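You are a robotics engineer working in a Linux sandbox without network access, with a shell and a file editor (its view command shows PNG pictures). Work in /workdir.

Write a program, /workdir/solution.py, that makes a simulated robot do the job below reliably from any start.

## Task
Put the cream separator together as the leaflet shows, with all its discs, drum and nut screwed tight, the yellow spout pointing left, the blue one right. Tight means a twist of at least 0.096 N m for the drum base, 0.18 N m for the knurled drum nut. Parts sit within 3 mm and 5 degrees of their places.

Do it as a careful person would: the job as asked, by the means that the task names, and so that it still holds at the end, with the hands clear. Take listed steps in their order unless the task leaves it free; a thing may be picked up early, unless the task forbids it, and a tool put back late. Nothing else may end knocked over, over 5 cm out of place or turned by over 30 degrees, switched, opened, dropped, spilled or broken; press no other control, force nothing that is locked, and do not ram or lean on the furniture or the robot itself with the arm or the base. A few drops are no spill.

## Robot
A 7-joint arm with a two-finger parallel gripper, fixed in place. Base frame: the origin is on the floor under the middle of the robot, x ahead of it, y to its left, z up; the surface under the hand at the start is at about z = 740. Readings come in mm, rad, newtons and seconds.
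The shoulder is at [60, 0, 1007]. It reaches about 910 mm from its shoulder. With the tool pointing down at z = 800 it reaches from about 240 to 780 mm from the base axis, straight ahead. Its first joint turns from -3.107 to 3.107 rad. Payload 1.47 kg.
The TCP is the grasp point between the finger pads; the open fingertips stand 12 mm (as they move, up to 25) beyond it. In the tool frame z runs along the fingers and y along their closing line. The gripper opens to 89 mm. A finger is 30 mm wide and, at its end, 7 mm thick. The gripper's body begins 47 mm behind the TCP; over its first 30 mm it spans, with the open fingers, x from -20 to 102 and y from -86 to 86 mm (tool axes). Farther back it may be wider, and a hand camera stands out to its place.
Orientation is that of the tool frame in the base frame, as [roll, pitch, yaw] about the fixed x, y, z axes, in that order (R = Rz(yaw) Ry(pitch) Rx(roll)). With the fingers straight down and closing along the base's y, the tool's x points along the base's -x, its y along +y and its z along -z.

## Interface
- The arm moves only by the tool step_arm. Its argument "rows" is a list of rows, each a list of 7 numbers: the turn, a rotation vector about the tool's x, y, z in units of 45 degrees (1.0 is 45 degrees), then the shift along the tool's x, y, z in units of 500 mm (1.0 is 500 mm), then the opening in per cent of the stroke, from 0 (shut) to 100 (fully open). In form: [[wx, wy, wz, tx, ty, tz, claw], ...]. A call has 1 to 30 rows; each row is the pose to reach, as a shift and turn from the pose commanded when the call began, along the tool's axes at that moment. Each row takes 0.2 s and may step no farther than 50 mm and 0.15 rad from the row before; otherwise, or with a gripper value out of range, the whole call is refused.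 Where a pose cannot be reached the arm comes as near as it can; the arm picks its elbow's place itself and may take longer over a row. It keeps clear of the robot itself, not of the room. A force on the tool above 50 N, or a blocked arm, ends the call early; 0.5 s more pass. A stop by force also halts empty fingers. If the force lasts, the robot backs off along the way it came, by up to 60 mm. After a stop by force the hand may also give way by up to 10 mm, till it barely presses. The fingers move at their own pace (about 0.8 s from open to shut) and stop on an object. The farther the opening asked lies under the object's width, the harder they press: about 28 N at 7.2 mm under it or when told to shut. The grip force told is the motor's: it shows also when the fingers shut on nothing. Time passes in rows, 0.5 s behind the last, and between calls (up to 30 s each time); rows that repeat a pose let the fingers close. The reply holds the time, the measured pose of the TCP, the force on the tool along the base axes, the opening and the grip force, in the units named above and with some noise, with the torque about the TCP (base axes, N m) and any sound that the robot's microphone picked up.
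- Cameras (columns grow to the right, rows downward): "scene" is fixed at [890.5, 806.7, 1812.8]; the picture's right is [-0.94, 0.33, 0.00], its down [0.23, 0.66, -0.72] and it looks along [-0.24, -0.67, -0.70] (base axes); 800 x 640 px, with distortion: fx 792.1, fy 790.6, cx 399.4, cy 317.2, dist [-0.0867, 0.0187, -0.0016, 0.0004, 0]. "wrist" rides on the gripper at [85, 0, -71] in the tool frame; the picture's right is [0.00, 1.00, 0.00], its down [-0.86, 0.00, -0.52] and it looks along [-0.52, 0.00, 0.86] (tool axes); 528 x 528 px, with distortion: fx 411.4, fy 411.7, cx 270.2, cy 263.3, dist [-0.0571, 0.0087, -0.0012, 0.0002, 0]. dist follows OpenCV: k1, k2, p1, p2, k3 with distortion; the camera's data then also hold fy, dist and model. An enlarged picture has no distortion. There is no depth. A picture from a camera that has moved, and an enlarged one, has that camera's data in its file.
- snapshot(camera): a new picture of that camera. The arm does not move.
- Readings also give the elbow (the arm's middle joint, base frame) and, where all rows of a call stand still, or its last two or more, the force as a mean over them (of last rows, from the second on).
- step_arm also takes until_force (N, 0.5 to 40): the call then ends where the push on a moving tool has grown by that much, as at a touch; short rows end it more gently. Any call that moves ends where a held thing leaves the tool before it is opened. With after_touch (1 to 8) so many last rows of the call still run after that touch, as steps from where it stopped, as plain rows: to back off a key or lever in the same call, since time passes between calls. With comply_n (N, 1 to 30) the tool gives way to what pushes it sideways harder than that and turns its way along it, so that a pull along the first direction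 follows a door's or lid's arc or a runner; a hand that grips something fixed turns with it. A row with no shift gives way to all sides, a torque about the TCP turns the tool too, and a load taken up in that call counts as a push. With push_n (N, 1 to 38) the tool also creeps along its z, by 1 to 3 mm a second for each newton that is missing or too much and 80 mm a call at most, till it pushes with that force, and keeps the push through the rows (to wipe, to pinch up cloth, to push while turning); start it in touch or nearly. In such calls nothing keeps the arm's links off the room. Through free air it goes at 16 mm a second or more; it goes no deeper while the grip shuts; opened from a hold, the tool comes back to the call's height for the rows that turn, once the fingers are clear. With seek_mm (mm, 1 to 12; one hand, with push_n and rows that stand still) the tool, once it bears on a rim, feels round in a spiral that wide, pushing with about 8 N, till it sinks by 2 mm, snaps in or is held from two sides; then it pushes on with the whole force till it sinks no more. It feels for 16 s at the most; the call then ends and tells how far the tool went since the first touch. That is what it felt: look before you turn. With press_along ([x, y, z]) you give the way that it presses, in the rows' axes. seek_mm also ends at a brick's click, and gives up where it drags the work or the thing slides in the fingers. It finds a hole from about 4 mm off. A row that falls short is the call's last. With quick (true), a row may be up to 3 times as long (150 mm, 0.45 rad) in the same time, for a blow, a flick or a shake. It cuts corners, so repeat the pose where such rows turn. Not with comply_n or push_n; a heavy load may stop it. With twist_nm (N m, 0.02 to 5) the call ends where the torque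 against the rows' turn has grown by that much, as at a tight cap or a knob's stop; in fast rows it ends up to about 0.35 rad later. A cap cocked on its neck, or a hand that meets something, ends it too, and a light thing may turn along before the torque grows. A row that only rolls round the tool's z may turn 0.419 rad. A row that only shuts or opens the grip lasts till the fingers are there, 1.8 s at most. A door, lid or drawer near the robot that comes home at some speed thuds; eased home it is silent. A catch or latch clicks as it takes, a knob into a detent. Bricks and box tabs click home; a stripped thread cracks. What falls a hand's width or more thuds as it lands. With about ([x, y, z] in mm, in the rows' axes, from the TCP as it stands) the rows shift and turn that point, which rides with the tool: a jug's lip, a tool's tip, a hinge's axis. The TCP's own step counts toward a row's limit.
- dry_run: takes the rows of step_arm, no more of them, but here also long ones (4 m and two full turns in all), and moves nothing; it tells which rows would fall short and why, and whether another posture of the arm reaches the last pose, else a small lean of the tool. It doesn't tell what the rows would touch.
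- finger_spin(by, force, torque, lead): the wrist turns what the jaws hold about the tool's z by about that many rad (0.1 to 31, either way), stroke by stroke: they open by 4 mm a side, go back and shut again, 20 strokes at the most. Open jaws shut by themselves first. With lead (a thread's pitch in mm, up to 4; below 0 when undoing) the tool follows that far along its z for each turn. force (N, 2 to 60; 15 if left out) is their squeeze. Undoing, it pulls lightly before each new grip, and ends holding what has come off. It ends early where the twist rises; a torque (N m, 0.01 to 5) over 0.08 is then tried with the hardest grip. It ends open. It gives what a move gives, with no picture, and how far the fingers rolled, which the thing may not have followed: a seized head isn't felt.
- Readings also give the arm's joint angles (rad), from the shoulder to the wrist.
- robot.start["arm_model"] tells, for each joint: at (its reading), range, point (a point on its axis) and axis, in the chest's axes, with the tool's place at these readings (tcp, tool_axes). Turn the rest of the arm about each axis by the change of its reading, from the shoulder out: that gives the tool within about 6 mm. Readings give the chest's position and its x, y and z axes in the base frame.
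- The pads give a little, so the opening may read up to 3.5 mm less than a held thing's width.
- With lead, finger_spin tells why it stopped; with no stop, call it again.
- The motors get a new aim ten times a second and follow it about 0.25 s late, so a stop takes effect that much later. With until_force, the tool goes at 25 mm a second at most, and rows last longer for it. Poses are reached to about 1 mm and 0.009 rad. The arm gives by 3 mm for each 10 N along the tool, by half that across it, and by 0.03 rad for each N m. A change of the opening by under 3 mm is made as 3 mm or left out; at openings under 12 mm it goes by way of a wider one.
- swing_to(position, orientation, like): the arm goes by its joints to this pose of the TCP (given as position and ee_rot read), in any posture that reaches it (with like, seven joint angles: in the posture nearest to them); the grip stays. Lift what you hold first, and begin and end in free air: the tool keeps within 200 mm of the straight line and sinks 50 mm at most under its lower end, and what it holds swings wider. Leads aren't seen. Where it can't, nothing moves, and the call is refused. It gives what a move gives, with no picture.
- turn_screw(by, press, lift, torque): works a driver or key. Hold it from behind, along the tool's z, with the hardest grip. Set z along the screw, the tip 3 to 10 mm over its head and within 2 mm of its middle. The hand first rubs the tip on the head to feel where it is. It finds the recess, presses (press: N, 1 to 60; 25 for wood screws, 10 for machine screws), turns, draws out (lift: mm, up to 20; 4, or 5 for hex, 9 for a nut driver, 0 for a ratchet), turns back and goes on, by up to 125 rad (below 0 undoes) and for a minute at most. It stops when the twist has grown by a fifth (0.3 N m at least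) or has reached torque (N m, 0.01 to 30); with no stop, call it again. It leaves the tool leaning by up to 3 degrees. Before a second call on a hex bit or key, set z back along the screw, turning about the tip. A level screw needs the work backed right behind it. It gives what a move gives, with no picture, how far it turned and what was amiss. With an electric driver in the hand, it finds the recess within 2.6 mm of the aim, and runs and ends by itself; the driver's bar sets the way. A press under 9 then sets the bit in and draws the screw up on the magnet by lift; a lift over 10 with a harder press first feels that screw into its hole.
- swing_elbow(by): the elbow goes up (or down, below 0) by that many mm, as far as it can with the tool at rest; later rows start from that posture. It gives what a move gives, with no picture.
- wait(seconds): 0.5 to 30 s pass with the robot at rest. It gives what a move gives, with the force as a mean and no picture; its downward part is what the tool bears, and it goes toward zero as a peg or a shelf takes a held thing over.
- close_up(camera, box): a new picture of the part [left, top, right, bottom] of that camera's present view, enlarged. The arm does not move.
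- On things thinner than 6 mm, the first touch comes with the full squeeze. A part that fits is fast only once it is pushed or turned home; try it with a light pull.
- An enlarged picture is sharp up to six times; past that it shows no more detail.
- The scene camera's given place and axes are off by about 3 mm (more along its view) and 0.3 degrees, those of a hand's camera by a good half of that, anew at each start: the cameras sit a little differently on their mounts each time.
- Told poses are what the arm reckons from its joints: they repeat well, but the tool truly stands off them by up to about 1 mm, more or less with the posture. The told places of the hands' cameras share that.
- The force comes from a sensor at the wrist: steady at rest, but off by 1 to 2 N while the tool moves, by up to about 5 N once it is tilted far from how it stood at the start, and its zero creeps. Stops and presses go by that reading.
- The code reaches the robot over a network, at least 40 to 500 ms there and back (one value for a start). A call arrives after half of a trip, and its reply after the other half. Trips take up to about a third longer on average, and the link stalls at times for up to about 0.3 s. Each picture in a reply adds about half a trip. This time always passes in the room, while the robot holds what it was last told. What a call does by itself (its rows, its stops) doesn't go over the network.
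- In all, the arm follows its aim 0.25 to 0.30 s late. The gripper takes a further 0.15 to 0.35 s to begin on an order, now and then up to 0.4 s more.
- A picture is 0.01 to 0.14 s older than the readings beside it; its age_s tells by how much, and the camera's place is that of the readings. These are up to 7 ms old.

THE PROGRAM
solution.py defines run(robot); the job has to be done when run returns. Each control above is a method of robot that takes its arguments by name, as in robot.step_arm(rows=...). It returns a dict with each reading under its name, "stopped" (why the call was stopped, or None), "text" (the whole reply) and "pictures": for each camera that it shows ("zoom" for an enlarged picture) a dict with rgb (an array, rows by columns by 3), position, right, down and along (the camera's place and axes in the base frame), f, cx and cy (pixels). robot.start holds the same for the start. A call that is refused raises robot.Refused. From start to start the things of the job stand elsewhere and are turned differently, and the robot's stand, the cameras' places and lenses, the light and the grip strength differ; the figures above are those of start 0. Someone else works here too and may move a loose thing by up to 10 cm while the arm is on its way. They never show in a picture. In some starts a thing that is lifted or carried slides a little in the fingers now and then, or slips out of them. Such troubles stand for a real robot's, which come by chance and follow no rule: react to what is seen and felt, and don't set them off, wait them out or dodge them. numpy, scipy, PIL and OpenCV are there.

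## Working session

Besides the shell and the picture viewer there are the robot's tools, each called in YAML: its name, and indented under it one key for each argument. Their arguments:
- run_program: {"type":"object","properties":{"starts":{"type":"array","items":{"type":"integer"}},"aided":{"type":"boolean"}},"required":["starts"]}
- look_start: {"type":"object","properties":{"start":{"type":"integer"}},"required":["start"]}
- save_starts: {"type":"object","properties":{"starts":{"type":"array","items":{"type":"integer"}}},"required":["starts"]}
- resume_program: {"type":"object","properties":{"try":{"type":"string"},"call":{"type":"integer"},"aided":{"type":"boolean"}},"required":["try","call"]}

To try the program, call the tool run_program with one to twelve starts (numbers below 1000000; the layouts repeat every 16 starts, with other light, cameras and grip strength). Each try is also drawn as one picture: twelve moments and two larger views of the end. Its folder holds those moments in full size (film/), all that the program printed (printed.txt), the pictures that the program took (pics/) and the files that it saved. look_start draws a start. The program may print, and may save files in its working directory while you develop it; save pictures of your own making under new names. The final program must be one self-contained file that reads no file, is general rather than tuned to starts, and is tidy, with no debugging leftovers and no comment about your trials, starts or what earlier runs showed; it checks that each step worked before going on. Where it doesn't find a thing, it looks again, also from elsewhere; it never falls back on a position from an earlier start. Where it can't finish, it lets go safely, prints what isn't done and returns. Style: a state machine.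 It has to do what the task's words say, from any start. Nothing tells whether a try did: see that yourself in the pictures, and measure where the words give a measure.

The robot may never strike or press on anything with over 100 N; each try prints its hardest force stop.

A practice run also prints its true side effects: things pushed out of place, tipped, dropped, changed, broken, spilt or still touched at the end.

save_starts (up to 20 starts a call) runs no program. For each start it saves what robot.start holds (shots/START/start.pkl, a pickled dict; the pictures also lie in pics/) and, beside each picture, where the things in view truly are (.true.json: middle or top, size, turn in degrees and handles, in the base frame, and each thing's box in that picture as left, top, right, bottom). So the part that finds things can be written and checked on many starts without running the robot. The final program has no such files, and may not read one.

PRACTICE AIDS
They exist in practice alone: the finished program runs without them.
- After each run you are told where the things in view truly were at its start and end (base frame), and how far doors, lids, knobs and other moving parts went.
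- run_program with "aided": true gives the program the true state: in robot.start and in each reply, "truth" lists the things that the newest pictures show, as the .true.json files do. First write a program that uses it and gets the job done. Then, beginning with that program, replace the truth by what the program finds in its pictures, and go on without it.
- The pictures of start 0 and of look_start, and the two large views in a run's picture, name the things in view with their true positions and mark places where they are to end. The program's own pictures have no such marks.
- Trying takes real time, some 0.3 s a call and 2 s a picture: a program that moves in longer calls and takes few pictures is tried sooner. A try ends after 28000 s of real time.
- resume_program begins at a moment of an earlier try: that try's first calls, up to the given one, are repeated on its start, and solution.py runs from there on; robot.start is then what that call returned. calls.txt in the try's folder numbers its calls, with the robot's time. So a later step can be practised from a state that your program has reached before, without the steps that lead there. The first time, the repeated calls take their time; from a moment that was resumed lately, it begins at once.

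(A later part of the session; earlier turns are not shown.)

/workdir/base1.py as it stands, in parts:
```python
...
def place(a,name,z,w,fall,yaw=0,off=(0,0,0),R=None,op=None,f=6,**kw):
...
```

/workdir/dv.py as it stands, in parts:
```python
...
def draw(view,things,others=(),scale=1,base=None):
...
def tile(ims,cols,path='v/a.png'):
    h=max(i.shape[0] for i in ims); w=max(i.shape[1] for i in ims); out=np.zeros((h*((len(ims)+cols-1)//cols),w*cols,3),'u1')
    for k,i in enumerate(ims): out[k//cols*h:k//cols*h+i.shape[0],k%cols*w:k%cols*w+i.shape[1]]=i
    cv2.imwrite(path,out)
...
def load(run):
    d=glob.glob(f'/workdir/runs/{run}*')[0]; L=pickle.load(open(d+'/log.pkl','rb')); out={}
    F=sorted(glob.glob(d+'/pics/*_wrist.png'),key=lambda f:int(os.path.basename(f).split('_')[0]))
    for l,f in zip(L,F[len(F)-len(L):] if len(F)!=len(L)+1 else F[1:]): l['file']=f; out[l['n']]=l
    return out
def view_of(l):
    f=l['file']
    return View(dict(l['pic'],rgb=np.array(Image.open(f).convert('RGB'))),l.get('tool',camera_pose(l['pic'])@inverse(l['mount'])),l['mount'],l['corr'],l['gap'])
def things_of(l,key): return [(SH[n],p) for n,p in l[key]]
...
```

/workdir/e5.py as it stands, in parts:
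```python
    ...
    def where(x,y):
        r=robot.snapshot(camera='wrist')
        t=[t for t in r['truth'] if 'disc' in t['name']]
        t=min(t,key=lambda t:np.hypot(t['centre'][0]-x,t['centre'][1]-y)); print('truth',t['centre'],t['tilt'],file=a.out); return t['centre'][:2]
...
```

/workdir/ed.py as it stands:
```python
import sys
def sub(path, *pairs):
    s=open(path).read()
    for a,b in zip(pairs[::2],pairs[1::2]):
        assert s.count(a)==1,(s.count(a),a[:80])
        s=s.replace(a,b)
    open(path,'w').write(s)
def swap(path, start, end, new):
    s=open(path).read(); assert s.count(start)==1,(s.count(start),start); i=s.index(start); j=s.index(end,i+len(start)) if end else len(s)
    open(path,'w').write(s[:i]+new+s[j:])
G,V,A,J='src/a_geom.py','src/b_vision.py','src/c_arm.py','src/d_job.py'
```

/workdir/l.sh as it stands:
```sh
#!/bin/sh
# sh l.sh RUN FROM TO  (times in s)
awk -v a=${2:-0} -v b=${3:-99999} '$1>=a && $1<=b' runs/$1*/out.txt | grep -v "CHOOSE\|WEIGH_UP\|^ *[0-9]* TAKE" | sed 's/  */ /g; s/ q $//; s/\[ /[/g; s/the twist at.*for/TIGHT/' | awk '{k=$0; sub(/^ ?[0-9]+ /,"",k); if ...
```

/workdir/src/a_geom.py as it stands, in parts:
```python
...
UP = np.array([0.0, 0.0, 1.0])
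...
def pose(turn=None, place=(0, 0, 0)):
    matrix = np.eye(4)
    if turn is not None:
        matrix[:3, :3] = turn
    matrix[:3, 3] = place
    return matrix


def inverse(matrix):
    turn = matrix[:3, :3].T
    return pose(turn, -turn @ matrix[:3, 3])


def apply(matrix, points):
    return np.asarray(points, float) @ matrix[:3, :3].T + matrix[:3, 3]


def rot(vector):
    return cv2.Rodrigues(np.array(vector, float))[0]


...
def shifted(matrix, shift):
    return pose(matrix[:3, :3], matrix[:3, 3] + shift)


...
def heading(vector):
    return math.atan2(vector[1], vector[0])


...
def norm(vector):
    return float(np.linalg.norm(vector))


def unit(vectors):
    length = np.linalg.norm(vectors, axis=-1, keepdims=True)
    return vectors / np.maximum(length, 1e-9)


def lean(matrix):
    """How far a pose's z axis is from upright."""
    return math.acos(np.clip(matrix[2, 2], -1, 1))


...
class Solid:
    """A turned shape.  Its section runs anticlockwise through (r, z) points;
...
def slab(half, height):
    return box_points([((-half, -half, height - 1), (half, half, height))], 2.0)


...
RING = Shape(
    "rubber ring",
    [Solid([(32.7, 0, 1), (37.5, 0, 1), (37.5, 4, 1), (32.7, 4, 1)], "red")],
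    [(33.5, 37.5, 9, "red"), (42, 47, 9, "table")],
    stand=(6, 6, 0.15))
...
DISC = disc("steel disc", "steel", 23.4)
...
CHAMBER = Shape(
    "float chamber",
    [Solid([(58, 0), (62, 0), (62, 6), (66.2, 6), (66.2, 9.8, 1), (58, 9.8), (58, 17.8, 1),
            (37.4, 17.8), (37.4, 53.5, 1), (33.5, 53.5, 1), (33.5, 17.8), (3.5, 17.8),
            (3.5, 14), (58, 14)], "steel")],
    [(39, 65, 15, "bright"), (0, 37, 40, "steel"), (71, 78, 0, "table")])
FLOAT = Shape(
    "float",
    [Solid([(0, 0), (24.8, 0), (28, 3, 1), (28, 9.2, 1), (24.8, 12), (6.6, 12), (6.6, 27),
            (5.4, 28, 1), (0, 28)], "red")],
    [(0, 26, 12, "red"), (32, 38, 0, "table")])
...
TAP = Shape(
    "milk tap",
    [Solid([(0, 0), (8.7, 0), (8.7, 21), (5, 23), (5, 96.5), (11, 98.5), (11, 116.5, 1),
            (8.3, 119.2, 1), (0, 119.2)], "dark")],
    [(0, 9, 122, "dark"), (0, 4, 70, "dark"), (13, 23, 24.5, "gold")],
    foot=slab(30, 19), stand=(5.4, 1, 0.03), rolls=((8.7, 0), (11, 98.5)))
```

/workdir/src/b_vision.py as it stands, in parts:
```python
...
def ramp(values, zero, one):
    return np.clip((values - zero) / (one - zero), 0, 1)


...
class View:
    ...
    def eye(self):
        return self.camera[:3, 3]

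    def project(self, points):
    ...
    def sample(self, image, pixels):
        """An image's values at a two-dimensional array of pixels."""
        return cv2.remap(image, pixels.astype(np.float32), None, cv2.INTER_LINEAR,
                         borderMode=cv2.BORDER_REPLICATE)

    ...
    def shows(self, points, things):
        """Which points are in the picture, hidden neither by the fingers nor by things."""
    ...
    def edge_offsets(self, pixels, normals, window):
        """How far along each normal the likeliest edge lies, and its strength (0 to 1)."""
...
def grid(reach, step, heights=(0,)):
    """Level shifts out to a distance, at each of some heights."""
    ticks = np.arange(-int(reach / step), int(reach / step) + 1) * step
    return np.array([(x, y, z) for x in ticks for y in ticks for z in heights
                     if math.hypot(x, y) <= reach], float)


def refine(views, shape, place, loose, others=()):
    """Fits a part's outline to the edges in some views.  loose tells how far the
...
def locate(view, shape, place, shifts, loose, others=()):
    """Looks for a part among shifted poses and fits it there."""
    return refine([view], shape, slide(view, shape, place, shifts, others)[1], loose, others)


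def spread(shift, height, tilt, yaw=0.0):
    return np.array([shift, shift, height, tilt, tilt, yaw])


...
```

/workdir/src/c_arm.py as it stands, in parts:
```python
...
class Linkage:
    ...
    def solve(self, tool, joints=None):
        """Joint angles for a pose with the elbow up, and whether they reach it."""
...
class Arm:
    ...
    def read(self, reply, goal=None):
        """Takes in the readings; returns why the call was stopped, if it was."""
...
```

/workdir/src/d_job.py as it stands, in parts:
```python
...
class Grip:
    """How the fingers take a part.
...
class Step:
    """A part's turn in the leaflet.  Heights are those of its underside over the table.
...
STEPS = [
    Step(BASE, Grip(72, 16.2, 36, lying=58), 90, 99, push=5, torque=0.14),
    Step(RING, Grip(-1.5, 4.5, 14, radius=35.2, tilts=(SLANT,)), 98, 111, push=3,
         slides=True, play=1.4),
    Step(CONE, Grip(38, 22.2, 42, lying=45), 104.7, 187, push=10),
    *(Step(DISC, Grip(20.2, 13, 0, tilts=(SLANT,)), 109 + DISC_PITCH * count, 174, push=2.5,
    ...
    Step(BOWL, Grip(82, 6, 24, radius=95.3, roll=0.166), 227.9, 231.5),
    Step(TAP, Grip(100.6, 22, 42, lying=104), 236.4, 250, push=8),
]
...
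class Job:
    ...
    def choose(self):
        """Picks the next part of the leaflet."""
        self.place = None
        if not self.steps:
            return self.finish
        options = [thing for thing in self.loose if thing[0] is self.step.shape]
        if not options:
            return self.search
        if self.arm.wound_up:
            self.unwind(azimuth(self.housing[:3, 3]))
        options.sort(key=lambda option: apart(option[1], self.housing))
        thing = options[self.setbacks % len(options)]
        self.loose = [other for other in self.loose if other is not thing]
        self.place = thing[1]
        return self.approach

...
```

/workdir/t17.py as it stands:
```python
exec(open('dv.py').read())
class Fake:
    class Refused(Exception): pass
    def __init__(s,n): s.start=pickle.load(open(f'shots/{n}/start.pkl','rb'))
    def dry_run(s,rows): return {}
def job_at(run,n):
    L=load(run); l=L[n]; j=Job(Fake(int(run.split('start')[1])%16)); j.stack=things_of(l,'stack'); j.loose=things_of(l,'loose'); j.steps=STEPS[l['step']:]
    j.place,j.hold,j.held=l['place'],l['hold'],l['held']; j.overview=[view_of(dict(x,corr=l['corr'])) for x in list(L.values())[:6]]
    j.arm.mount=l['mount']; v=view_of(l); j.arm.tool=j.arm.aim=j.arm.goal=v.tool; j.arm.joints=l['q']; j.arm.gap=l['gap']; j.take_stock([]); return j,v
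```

View /workdir/v/a.png

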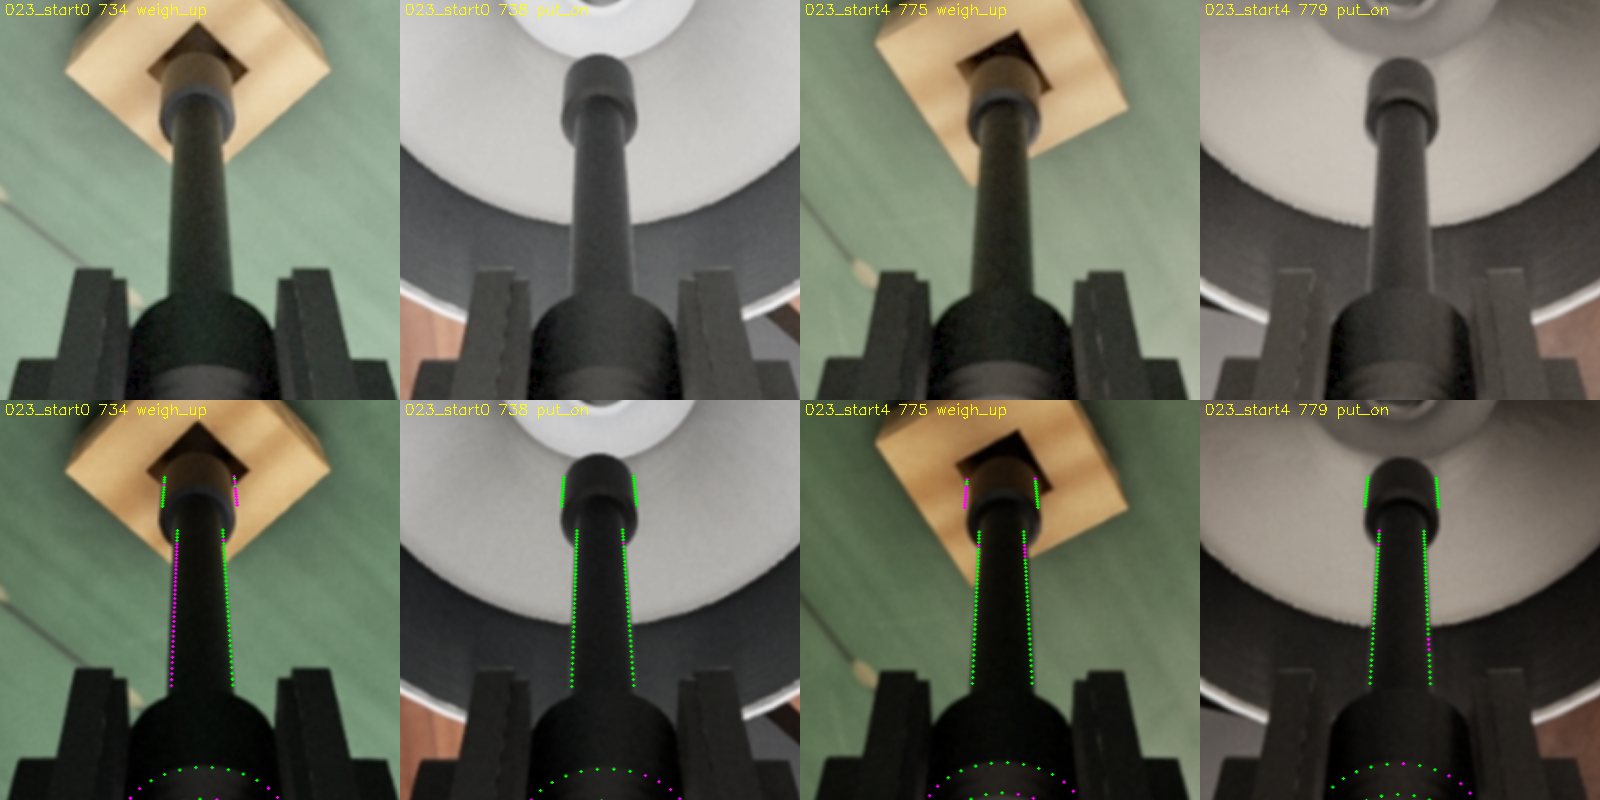

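```bash
cd /workdir && cat > /tmp/a.py <<'E'
exec(open('t17.py').read())
def circ(v,pl,r,z,arc):
    e=heading(apply(inverse(pl),v.eye)); a=e+np.linspace(*arc,25); P=apply(pl,np.c_[r*np.cos(a),r*np.sin(a),0*a+z]); T=np.c_[-np.sin(a),np.cos(a),0*a]@pl[:3,:3].T
    px=v.project(P); al=unit(v.project(P+.2*T)-px); n=al[:,::-1]*[1,-1]; d=np.c_[n[:,0]**2-n[:,1]**2,2*n[:,0]*n[:,1]]
    g=np.linalg.norm(v.sample(v.image,(px+.7*n)[None])-v.sample(v.image,(px-.7*n)[None]),axis=2)[0]
    return g.mean()
for run in ('023_start0','023_start1','023_start4'):
    L=load(run); ls=[l for l in L.values() if l['step']==18 and l['state']!='check']; vs=[view_of(l) for l in ls]; H=ls[0]['stack'][0][1]
    pl=pose(None,[*apply(ls[2]['place'],110*UP)[:2],H[2,3]+5.4])
    f=refine(vs[:3],TAP,pl,spread(3,2,0.0001)); f=refine(vs[:3],TAP,f.place,spread(3,2,0.0001)); print(run,'%.2f'%f.support,f.place[:3,3]-[0,0,H[2,3]],[refine([v],TAP,f.place,spread(3,0.01,0.0001)).place[:3,3]-f.place[:3,3] for v in vs[:3]])
    hold=inverse(f.place)@vs[2].tool
    for l,v in zip(ls[3:],vs[3:]):
        pl=v.tool@inverse(hold); g=refine([v],TAP,pl,spread(1,0.3,0.0001)); o=[]
        for r,zs,arc in ((8.7,np.arange(-8,8,.25),(-.7,.7)),(8.7,np.arange(14,30,.25),(-.7,.7)),(8.7,np.arange(14,30,.25),(1.7,2.2)),(11,np.arange(92,104,.25),(-.7,.7))):
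            sc=[circ(v,g.place,r,z,arc) for z in zs]; o.append('%.1f(%.0f)'%(zs[np.argmax(sc)],max(sc)))
        print('  ',l['state'],'%.2f'%g.support,(inverse(v.tool)@g.place)[:3,3]-(inverse(v.tool)@pl)[:3,3],*o,'| used foot in tool',inverse(l['hold'])[:3,3],'now',(inverse(v.tool)@g.place)[:3,3],'tool x',v.tool[:3,0])
E
python3 /tmp/a.py
```

```text
023_start0 0.81 [ 137.5  -639.01    5.35] [array([ 0.13, -0.21, -0.  ]), array([-0.03,  0.06, -0.  ]), array([-0.06,  0.03, -0.  ])]
   weigh_up 0.75 [ 0.37  0.01 -0.43] -2.5(20) 24.5(16) 20.5(118) 100.8(42) | used foot in tool [  0.03  -0.06 126.38] now [ -2.62  -0.69 125.42] tool x [-0.   -1.    0.03]
   put_on 0.80 [-0.01  0.14 -0.12] -3.0(147) 24.0(15) 20.5(101) 100.5(17) | used foot in tool [  0.65  -0.75 125.63] now [ -3.    -0.57 125.74] tool x [ 0.71 -0.71 -0.  ]
023_start1 0.79 [ 647.07 -555.66    4.16] [array([ 0.02, -0.17, -0.  ]), array([ 0.25, -0.01, -0.  ]), array([-0.16,  0.07, -0.  ])]
   weigh_up 0.67 [-0.19 -0.92  0.05] -4.2(35) 17.8(33) 14.0(93) 100.8(46) | used foot in tool [-59.24  -0.05 116.87] now [-61.78  -0.04 114.87] tool x [ 0.61 -0.61  0.5 ]
   put_on 0.61 [ 0.14 -0.61 -0.18] -0.5(40) 18.8(46) 15.5(148) 101.0(34) | used foot in tool [-58.74   1.01 116.65] now [-61.45   0.27 114.64] tool x [ 0.85 -0.23  0.48]
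023_start4 0.80 [ 597.47 -354.06    4.26] [array([ 0.21, -0.12, -0.  ]), array([ 0.08,  0.06, -0.  ]), array([-0.13, -0.02, -0.  ])]
   weigh_up 0.79 [ 0.15  0.04 -0.22] -2.8(20) 24.5(15) 20.0(98) 100.8(35) | used foot in tool [  0.24   0.15 126.36] now [ -2.92   0.78 125.21] tool x [ 0.87 -0.5   0.03]
   put_on 0.81 [ 0.06 -0.03 -0.08] -2.0(53) 24.5(24) 18.8(84) 100.8(9) | used foot in tool [  0.95   0.89 125.39] now [ -3.01   0.71 125.36] tool x [ 0.97  0.26 -0.  ]
```

```bash
cd /workdir && cat t21.py | head -20; cat > /tmp/a.py <<'E'
exec(open('t17.py').read())
ims=[]
for run in ('023_start0','023_start1','023_start4'):
    L=load(run)
    l=[l for l in L.values() if l['step']==16 and l['state']=='put_on'][-1]; v=view_of(l); st=things_of(l,'stack'); fl=v.tool@inverse(l['hold'])
    f=refine([v],CHAMBER,st[-1][1],spread(.8,.8,0),[(FLOAT,fl)]); g=refine([v],FLOAT,fl,spread(1,.7,.015))
    print(run,'tool x',v.tool[:3,0],'shift',f.place[:3,3]-st[-1][1][:3,3],'float in tool',(inverse(v.tool)@g.place)[:3,3])
    im=draw(v,[f.thing],[g.thing],2); im2=draw(v,[g.thing],[],2); im=np.where((im2!=draw(v,[],[],2)),im2,im)
    c=(v.project(apply(f.place,40*UP))*2).astype(int); ims.append(im[max(0,c[1]-300):c[1]+400,c[0]-260:c[0]+260])
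tile(ims,3)
E
python3 /tmp/a.py; for s in 1 4; do a=$(grep -m1 "PUT_ON float #" runs/023_start$s/out.txt | awk '{print $1}'); sh l.sh 023_start$s $((a+1)) $((a+26)) | grep -v "APPR\|grip"; done
```

```text
# python3 t21.py cols scale crop run:n,n : refit and draw
exec(open('t17.py').read())
cols,scale,crop=int(sys.argv[1]),float(sys.argv[2]),int(sys.argv[3]); ims=[]
for a in sys.argv[4:]:
    r,ns=a.split(':'); L=load(r)
    for n in ns.split(','):
        l=L[int(n)]; v=view_of(l); sh,p=part_of(l,v); oth=things_of(l,'stack') if not l['held'] else ()
        f=locate(v,sh,p,grid(4,.5),spread(3,2,.03,.1*sh.keyed),oth); f=refine([v],sh,f.place,spread(3,2,.03,.1*sh.keyed),oth)
        im=draw(v,[f.thing],oth,scale)
        c=np.clip(v.project(apply(f.place,sh.top/2*UP)),crop/2,528-crop/2)*scale; h=int(crop*scale/2); x,y=c.astype(int); im=im[y-h:y+h,x-h:x+h].copy()
        cv2.putText(im,'%s %s s%.2f %s'%(r,n,f.support,np.round(f.place[:3,3]-p[:3,3],1)),(4,14),0,.5,(0,255,255),1); ims.append(im)
tile(ims,cols)
023_start0 tool x [ 0.71 -0.71  0.  ] shift [ 0.79 -0.78 -0.59] float in tool [-0.37 -0.13 40.23]
023_start1 tool x [0.85 0.22 0.48] shift [ 1.02 -0.29 -0.52] float in tool [-17.5   -0.07  40.67]
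023_start4 tool x [0.97 0.26 0.  ] shift [ 0.63 -0.09 -0.35] float in tool [-0.37 -0.17 40.03]
 1102 fit #603 float s0.91 v0.65 d[0.1 0.2 -0.2] lean 0.5 rot 0.6 true [0.3 0.5 3.3] tilt 0
 1102 fit #603 chamber s0.73 v0.68 d[1. -0.3 -0.5] lean 0.0 rot 0.0 true [-0.3 1.1 1.3] tilt 0
 1102 stack shift [1. -0.3 -0.5]
 1107 lower free z 212.1 F [0.8 0.9 0.2]
 1110 lower free z 196.7 F [1. 0.9 2.5]
 1114 CHECK float #610
 1118 fit #614 chamber s0.84 v1.00 d[0.7 -0.3 -18.4] lean 0.0 rot 0.0 true [0.1 1.2 1.4] tilt 0
 1118 stack shift [0.7 -0.3 -0.7]
 1118 fit #614 float s0.80 v1.00 d[1.2 -2. -1.7] lean 0.1 rot 0.1 true [0.5 0.8 2.5] tilt 0
 1118 fit #614 float s0.81 v1.00 d[1.3 -2. -2.7] lean 0.5 rot 0.5 true [0.4 0.9 3.5] tilt 0
 1118 plan r 660 swivel 0.03 tilt -0.00
 1173 fit #712 float s0.84 v0.73 d[0.1 0.1 0.1] lean 0.5 rot 0.3 true [1.3 -0.4 2.2] tilt 0
 1173 fit #712 chamber s0.68 v0.81 d[0.6 -0.1 -0.3] lean 0.0 rot 0.0 true [0.4 -1.3 1. ] tilt 0
 1173 stack shift [0.6 -0.1 -0.3]
 1176 lower free z 211.7 F [-0.1 -0.3 0. ]
 1180 lower TOUCH z 197.5 F [-0.3 -0.1 0.6]
 1184 CHECK float #719
 1188 fit #723 chamber s0.86 v1.00 d[1. -0.2 -18. ] lean 0.0 rot 0.0 true [0.1 -1.2 0.9] tilt 0
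 1188 stack shift [1. -0.2 -0.3]
 1188 fit #723 float s0.76 v1.00 d[2. 0.4 -1.2] lean 0.2 rot 0.2 true [-0. -0.8 1.9] tilt 0
 1188 fit #723 float s0.77 v1.00 d[2. 0.2 -1.8] lean 2.1 rot 2.1 true [-0.1 -1.1 2.5] tilt 0
 1188 plan r 656 swivel -0.07 tilt 0.01
```

View /workdir/v/a.png

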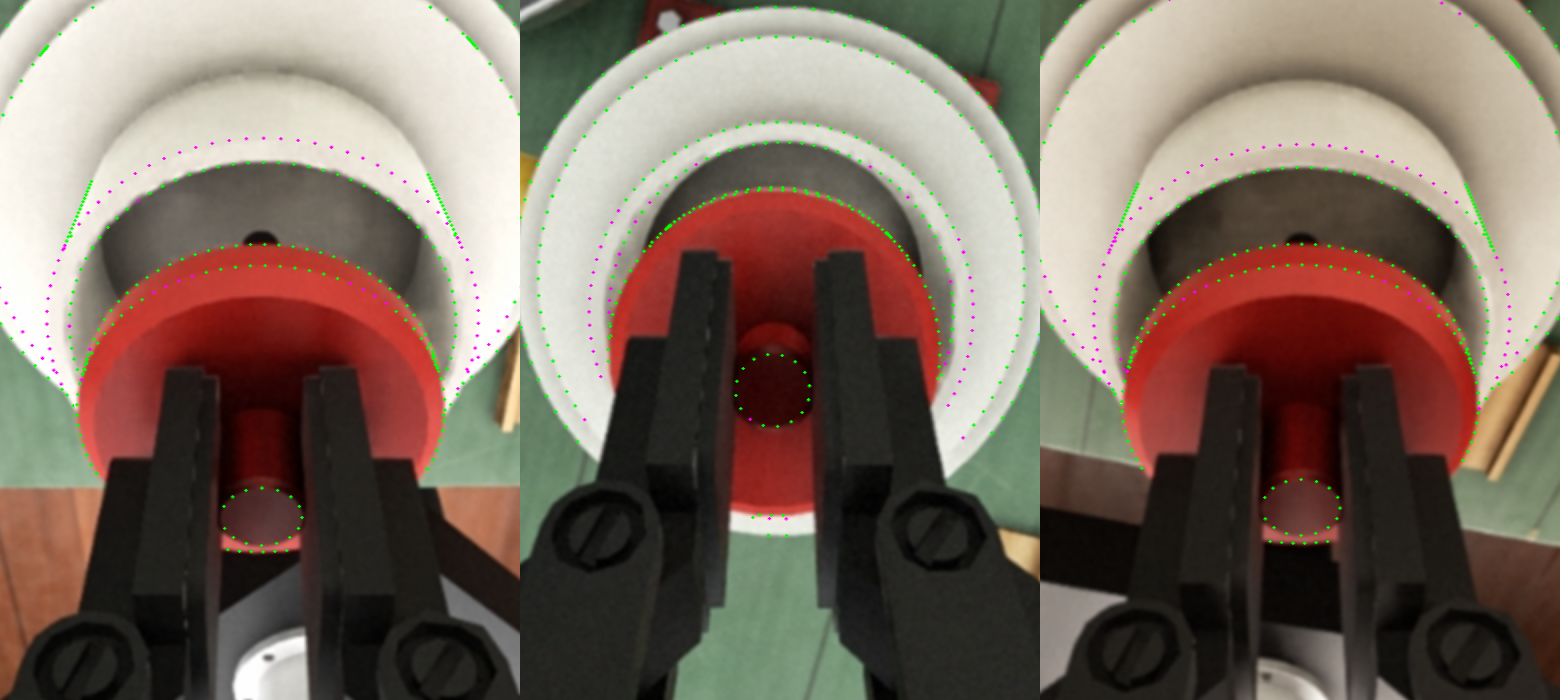

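```bash
cd /workdir && awk '$1>=676 && $1<=682' runs/023_start0/res.txt; echo; awk '$1>=604 && $1<=610' runs/023_start1/res.txt; echo;  awk '$1>=713 && $1<=719' runs/023_start4/res.txt; grep -h "#686" runs/023_start0/out.txt | cut -c1-120; cat runs/023_start[014]/res.txt | python3 -c "
import sys,re,numpy as np
A=[];B=[]
for l in sys.stdin:
    m=re.match(r'(\d+) (\d+) (\[.*?\]) (\[.*?\]) (\[.*?\])',l); e=eval(m[4]); (B if 'until' in m[3] else A).append(np.hypot(*e[:2]))
print(np.percentile(A,[50,75,90,99]),np.percentile(B,[50,75,90,99]))"
```

```text
676 2 [] [0.22, -0.81, -0.79] [1.0, 4.0, -1.0]
677 2 [] [0.32, -0.71, -0.79] [1.0, 4.0, -1.0]
678 7 ['until_force'] [0.42, 0.19, -1.29] [-1.0, -2.0, -2.0]
679 2 [] [0.42, 0.19, 0.11] [-2.0, -3.0, -1.0]
680 8 ['until_force'] [0.62, -0.01, 1.51] [-1.0, -2.0, -2.0]
681 3 [] [0.1, 0.0, 0.0] [0.0, 0.0, 0.0]
682 6 [] [0.0, -0.2, 0.5] [-1.0, -1.0, -0.0]

604 2 [] [-1.38, 0.36, -0.73] [-4.0, 0.0, -1.0]
605 2 [] [-1.28, 0.16, -0.63] [-4.0, 0.0, -3.0]
606 7 ['until_force'] [-0.78, 0.36, 0.07] [-4.0, 0.0, -1.0]
607 2 [] [-0.78, 0.16, -0.33] [-4.0, 0.0, -3.0]
608 8 ['until_force'] [-0.08, -0.34, 0.97] [2.0, -4.0, 3.0]
609 3 [] [-0.47, -0.08, 0.21] [2.0, -4.0, 3.0]
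610 6 [] [-0.47, -0.58, -0.39] [2.0, -4.0, 3.0]

713 2 [] [0.41, -0.49, -0.6] [0.0, -5.0, -4.0]
714 7 ['until_force'] [0.91, -0.09, -0.3] [0.0, -5.0, -4.0]
715 2 [] [0.81, -0.29, 0.8] [0.0, -5.0, -4.0]
716 2 [] [0.41, -0.29, 0.3] [-6.0, 3.0, 5.0]
717 8 ['until_force'] [0.11, 0.41, 1.8] [-4.0, 3.0, 5.0]
718 3 [] [0.0, 0.0, 0.0] [0.0, 0.0, -8.0]
719 6 [] [-0.1, -0.8, -0.3] [4.0, -1.0, -3.0]
 1272    fit #686 chamber s0.84 v1.00 d[  0.6  -0.9 -17.5] lean 0.0 rot 0.0 true [-1.5  0.4 -0.3] tilt 0
 1272    fit #686 float s0.79 v1.00 d[ 2.2 -1.2 -0.8] lean 0.1 rot 0.1 true [-1.2 -0.3  0.7] tilt 0
 1272    fit #686 float s0.80 v1.00 d[ 2.2 -1.4 -1.6] lean 1.2 rot 1.2 true [-1.2 -0.5  1.6] tilt 0
 1272 CHOOSE bowl #686 q [-0.4 -0.5 -0.2  2.4 -0.2  1.   0.1]
 1272 APPROACH bowl #686 q 
[0.44972205 0.6771078  0.91604313 1.61837172] [0.42449971 0.61684682 0.79511006 1.24926324]
```

```bash
cd /workdir && python3 - <<'E'
from ed import *
sub(G,'''    [Solid([(0, 0), (8.7, 0), (8.7, 21), (5, 23), (5, 96.5), (11, 98.5), (11, 116.5, 1),
            (8.3, 119.2, 1), (0, 119.2)], "dark")],''','''    [Solid([(0, 0), (8.7, 0, 1), (8.7, 22.8, 1), (5, 25), (5, 101), (11, 103.2, 1), (11, 119, 1),
            (8.3, 121.7, 1), (0, 121.7)], "dark")],''','foot=slab(30, 19), stand=(5.4, 1, 0.03), rolls=((8.7, 0), (11, 98.5)))','foot=slab(30, 22.5), stand=(2.1, 1, 0.003), rolls=((8.7, 0), (11, 103.2)))')
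sub(J,'Step(TAP, Grip(100.6, 22, 42, lying=104), 236.4, 250, push=8)','Step(TAP, Grip(103.1, 22, 42, lying=106.5), 233.9, 252, push=8)')
E
cat > t24.py <<'E'
# bundle: corrections to the circles of each model from views at known heights
exec(open('t17.py').read())
RUNS=sys.argv[1].split(','); LS=[load(r) for r in RUNS]
for name in sys.argv[2:]:
    shape=globals()[name]; sol=shape.solids[0]; C=np.array(sol.circles,float); obs=[]
    for L in LS:
        for l in L.values():
            if l['step']>18 or STEPS[l['step']].shape is not shape or l['state'] not in('approach','take','check'): continue
            if shape is DISC and l['step'] not in (3,6,9): continue
            v=view_of(l); H=l['stack'][0][1]; st=things_of(l,'stack')
            if l['state']=='check': pl=H@pose(rot((STEPS[l['step']].yaw or 0)*UP),STEPS[l['step']].seat*UP); oth=st
            else:
                if lean(l['place'])>.05 or shape is RING: continue
                top=apply(l['place'],shape.top*UP); pl=pose(rot(heading(l['place'][:3,0])*UP),[*top[:2],H[2,3]+shape.stand[0]]); oth=st+things_of(l,'loose')
            f=locate(v,shape,pl,grid(5,.5),spread(2,.3,.0001,.03*shape.keyed),oth)
            if f.support>.65: obs.append([v,f.place,oth,pl[2,3],l['state']])
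    n=len(C); D=np.zeros((n,2))
    for it in range(4):
        N=2*n+3*len(obs); A=np.zeros((N,N)); b=np.zeros(N); cnt=np.zeros(n)
        A[range(2*n),range(2*n)]=1/.5**2; b[:2*n]=-D.ravel()/.5**2
        for k,(v,pl,oth,z0,_) in enumerate(obs):
            o=2*n+3*k; A[o,o]=A[o+1,o+1]=1/9; A[o+2,o+2]=1/.5**2; b[o+2]=(z0-pl[2,3])/.5**2
            a=np.arange(60)*math.pi/30; out=np.c_[np.cos(a),np.sin(a),0*a]
            for i,(r,z) in enumerate(C+D):
                ok=v.shows(apply(pl,out*C[i,0]+C[i,1]*UP),[(shape,pl),*oth])
                if ok.sum()<4: continue
                O=out[ok]@pl[:3,:3].T; P=apply(pl,out[ok]*r+z*UP); px=v.project(P); al=unit(v.project(P+.2*np.cross(UP,O))-px); nn=al[:,::-1]*[1,-1]
                off,s=v.edge_offsets(px,nn,2.0); d=lambda X:((v.project(P+.1*X)-px)*nn).sum(1)/.1
                Jm=np.zeros((len(P),N)); Jm[:,2*i]=d(O); Jm[:,2*i+1]=d(UP)
                for m in range(3): Jm[:,o+m]=d(np.eye(3)[m])
                w=s/(1+(off/.7)**2)/.5**2/5; A+=Jm.T@(Jm*w[:,None]); b+=Jm.T@(w*off); cnt[i]+=(s*ramp(abs(off),1.8,.9)).sum()
        x=np.linalg.solve(A,b); D+=x[:2*n].reshape(n,2)
        for k,ob in enumerate(obs): ob[1]=shifted(ob[1],x[2*n+3*k:2*n+3*k+3])
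    sd=np.sqrt(np.diag(np.linalg.inv(A)))[:2*n].reshape(n,2)
    print(name,len(obs),'dz table %.2f stack %.2f'%tuple(np.mean([o[1][2,3]-o[3] for o in obs if (o[4]=='check')==c] or [0]) for c in (0,1)))
    for c,d,s,k in zip(C,D,sd,cnt): print('   (%.1f,%.1f) %+.2f %+.2f  sd %.2f %.2f n%d'%(*c,*d,*s,k))
E
python3 t24.py 023_start0,023_start1,023_start4 BASE RING CONE DISC BRASS COVER NUT BLUE YELLOW CHAMBER FLOAT BOWL TAP
```

```text
BASE 13 dz table -0.12 stack 0.22
   (38.0,0.0) -0.24 -0.49  sd 0.08 0.31 n235
   (38.0,8.0) -0.13 -0.40  sd 0.05 0.23 n689
   (32.5,13.2) -0.09 +0.18  sd 0.05 0.23 n529
   (30.7,14.7) +0.06 -0.32  sd 0.05 0.23 n497
   (8.1,87.4) -0.26 +0.28  sd 0.04 0.17 n397
   (6.4,100.2) -0.13 +0.25  sd 0.02 0.14 n710
RING 3 dz table 0.00 stack 0.01
   (32.7,0.0) +0.21 +0.02  sd 0.12 0.50 n60
   (37.5,0.0) +0.00 +0.00  sd 0.50 0.50 n0
   (37.5,4.0) +0.21 +0.01  sd 0.11 0.49 n166
   (32.7,4.0) -0.22 +0.00  sd 0.10 0.49 n170
CONE 12 dz table -0.10 stack 0.10
   (30.8,0.0) -0.16 -0.38  sd 0.07 0.37 n573
   (9.9,65.5) +0.01 -0.21  sd 0.03 0.24 n598
DISC 29 dz table -0.15 stack 0.36
   (30.8,0.0) -0.03 +0.03  sd 0.06 0.30 n948
   (14.4,23.4) +0.03 +0.17  sd 0.03 0.26 n810
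   (11.2,23.4) -0.07 -0.03  sd 0.03 0.26 n824
BRASS 12 dz table -0.11 stack 0.13
   (30.8,0.0) -0.08 -0.24  sd 0.07 0.31 n532
   (14.4,35.3) -0.03 -0.21  sd 0.03 0.25 n614
   (11.2,35.3) -0.03 -0.17  sd 0.03 0.25 n668
COVER 12 dz table -0.02 stack -0.14
   (37.4,0.0) -0.18 -0.16  sd 0.11 0.35 n171
   (37.4,38.6) -0.12 -0.04  sd 0.07 0.26 n446
   (20.3,76.2) +0.10 -0.15  sd 0.04 0.20 n690
   (8.3,76.2) +0.03 -0.21  sd 0.02 0.20 n635
NUT 12 dz table -0.13 stack 0.20
   (16.4,0.0) +0.15 -0.22  sd 0.07 0.30 n268
   (16.4,12.7) +0.12 -0.17  sd 0.04 0.25 n692
   (8.0,12.7) +0.08 -0.16  sd 0.03 0.25 n715
BLUE 11 dz table -0.07 stack -0.11
   (66.2,48.5) -0.28 -0.03  sd 0.11 0.21 n400
   (62.2,48.5) +0.16 -0.76  sd 0.10 0.22 n421
   (43.9,36.6) -0.19 -0.02  sd 0.07 0.22 n481
   (40.1,36.6) +0.38 -0.11  sd 0.07 0.22 n494
YELLOW 12 dz table -0.30 stack 0.47
   (66.2,40.6) -0.23 -0.02  sd 0.11 0.22 n415
   (62.2,40.6) +0.16 -0.91  sd 0.11 0.22 n419
   (27.4,30.8) -0.07 -0.20  sd 0.05 0.22 n602
   (23.6,30.8) -0.01 -0.21  sd 0.04 0.22 n617
CHAMBER 12 dz table -0.18 stack 0.18
   (66.2,9.8) +0.04 -0.39  sd 0.10 0.26 n546
   (58.0,17.8) +0.13 -0.14  sd 0.09 0.26 n320
   (37.4,53.5) -0.18 +0.13  sd 0.06 0.20 n464
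   (33.5,53.5) +0.07 -0.70  sd 0.05 0.20 n599
FLOAT 12 dz table -0.14 stack 0.14
   (28.0,3.0) -0.36 -0.19  sd 0.08 0.31 n162
   (28.0,9.2) -0.27 -0.33  sd 0.06 0.28 n541
   (5.4,28.0) +0.05 -0.37  sd 0.02 0.24 n445
BOWL 7 dz table -0.29 stack 0.28
   (100.6,102.3) -0.73 +0.79  sd 0.14 0.22 n250
   (96.0,102.3) -0.54 +0.22  sd 0.13 0.21 n266
   (13.4,31.0) +0.47 -0.70  sd 0.05 0.28 n375
   (10.3,31.0) +0.46 -0.61  sd 0.05 0.28 n371
TAP 12 dz table 0.12 stack -0.29
   (8.7,0.0) -0.13 +0.18  sd 0.09 0.44 n111
   (8.7,22.8) +0.46 +0.01  sd 0.05 0.33 n338
   (11.0,103.2) -0.12 -0.27  sd 0.04 0.23 n317
   (11.0,119.0) -0.07 -0.06  sd 0.03 0.19 n613
   (8.3,121.7) -0.32 +0.33  sd 0.02 0.19 n526
```

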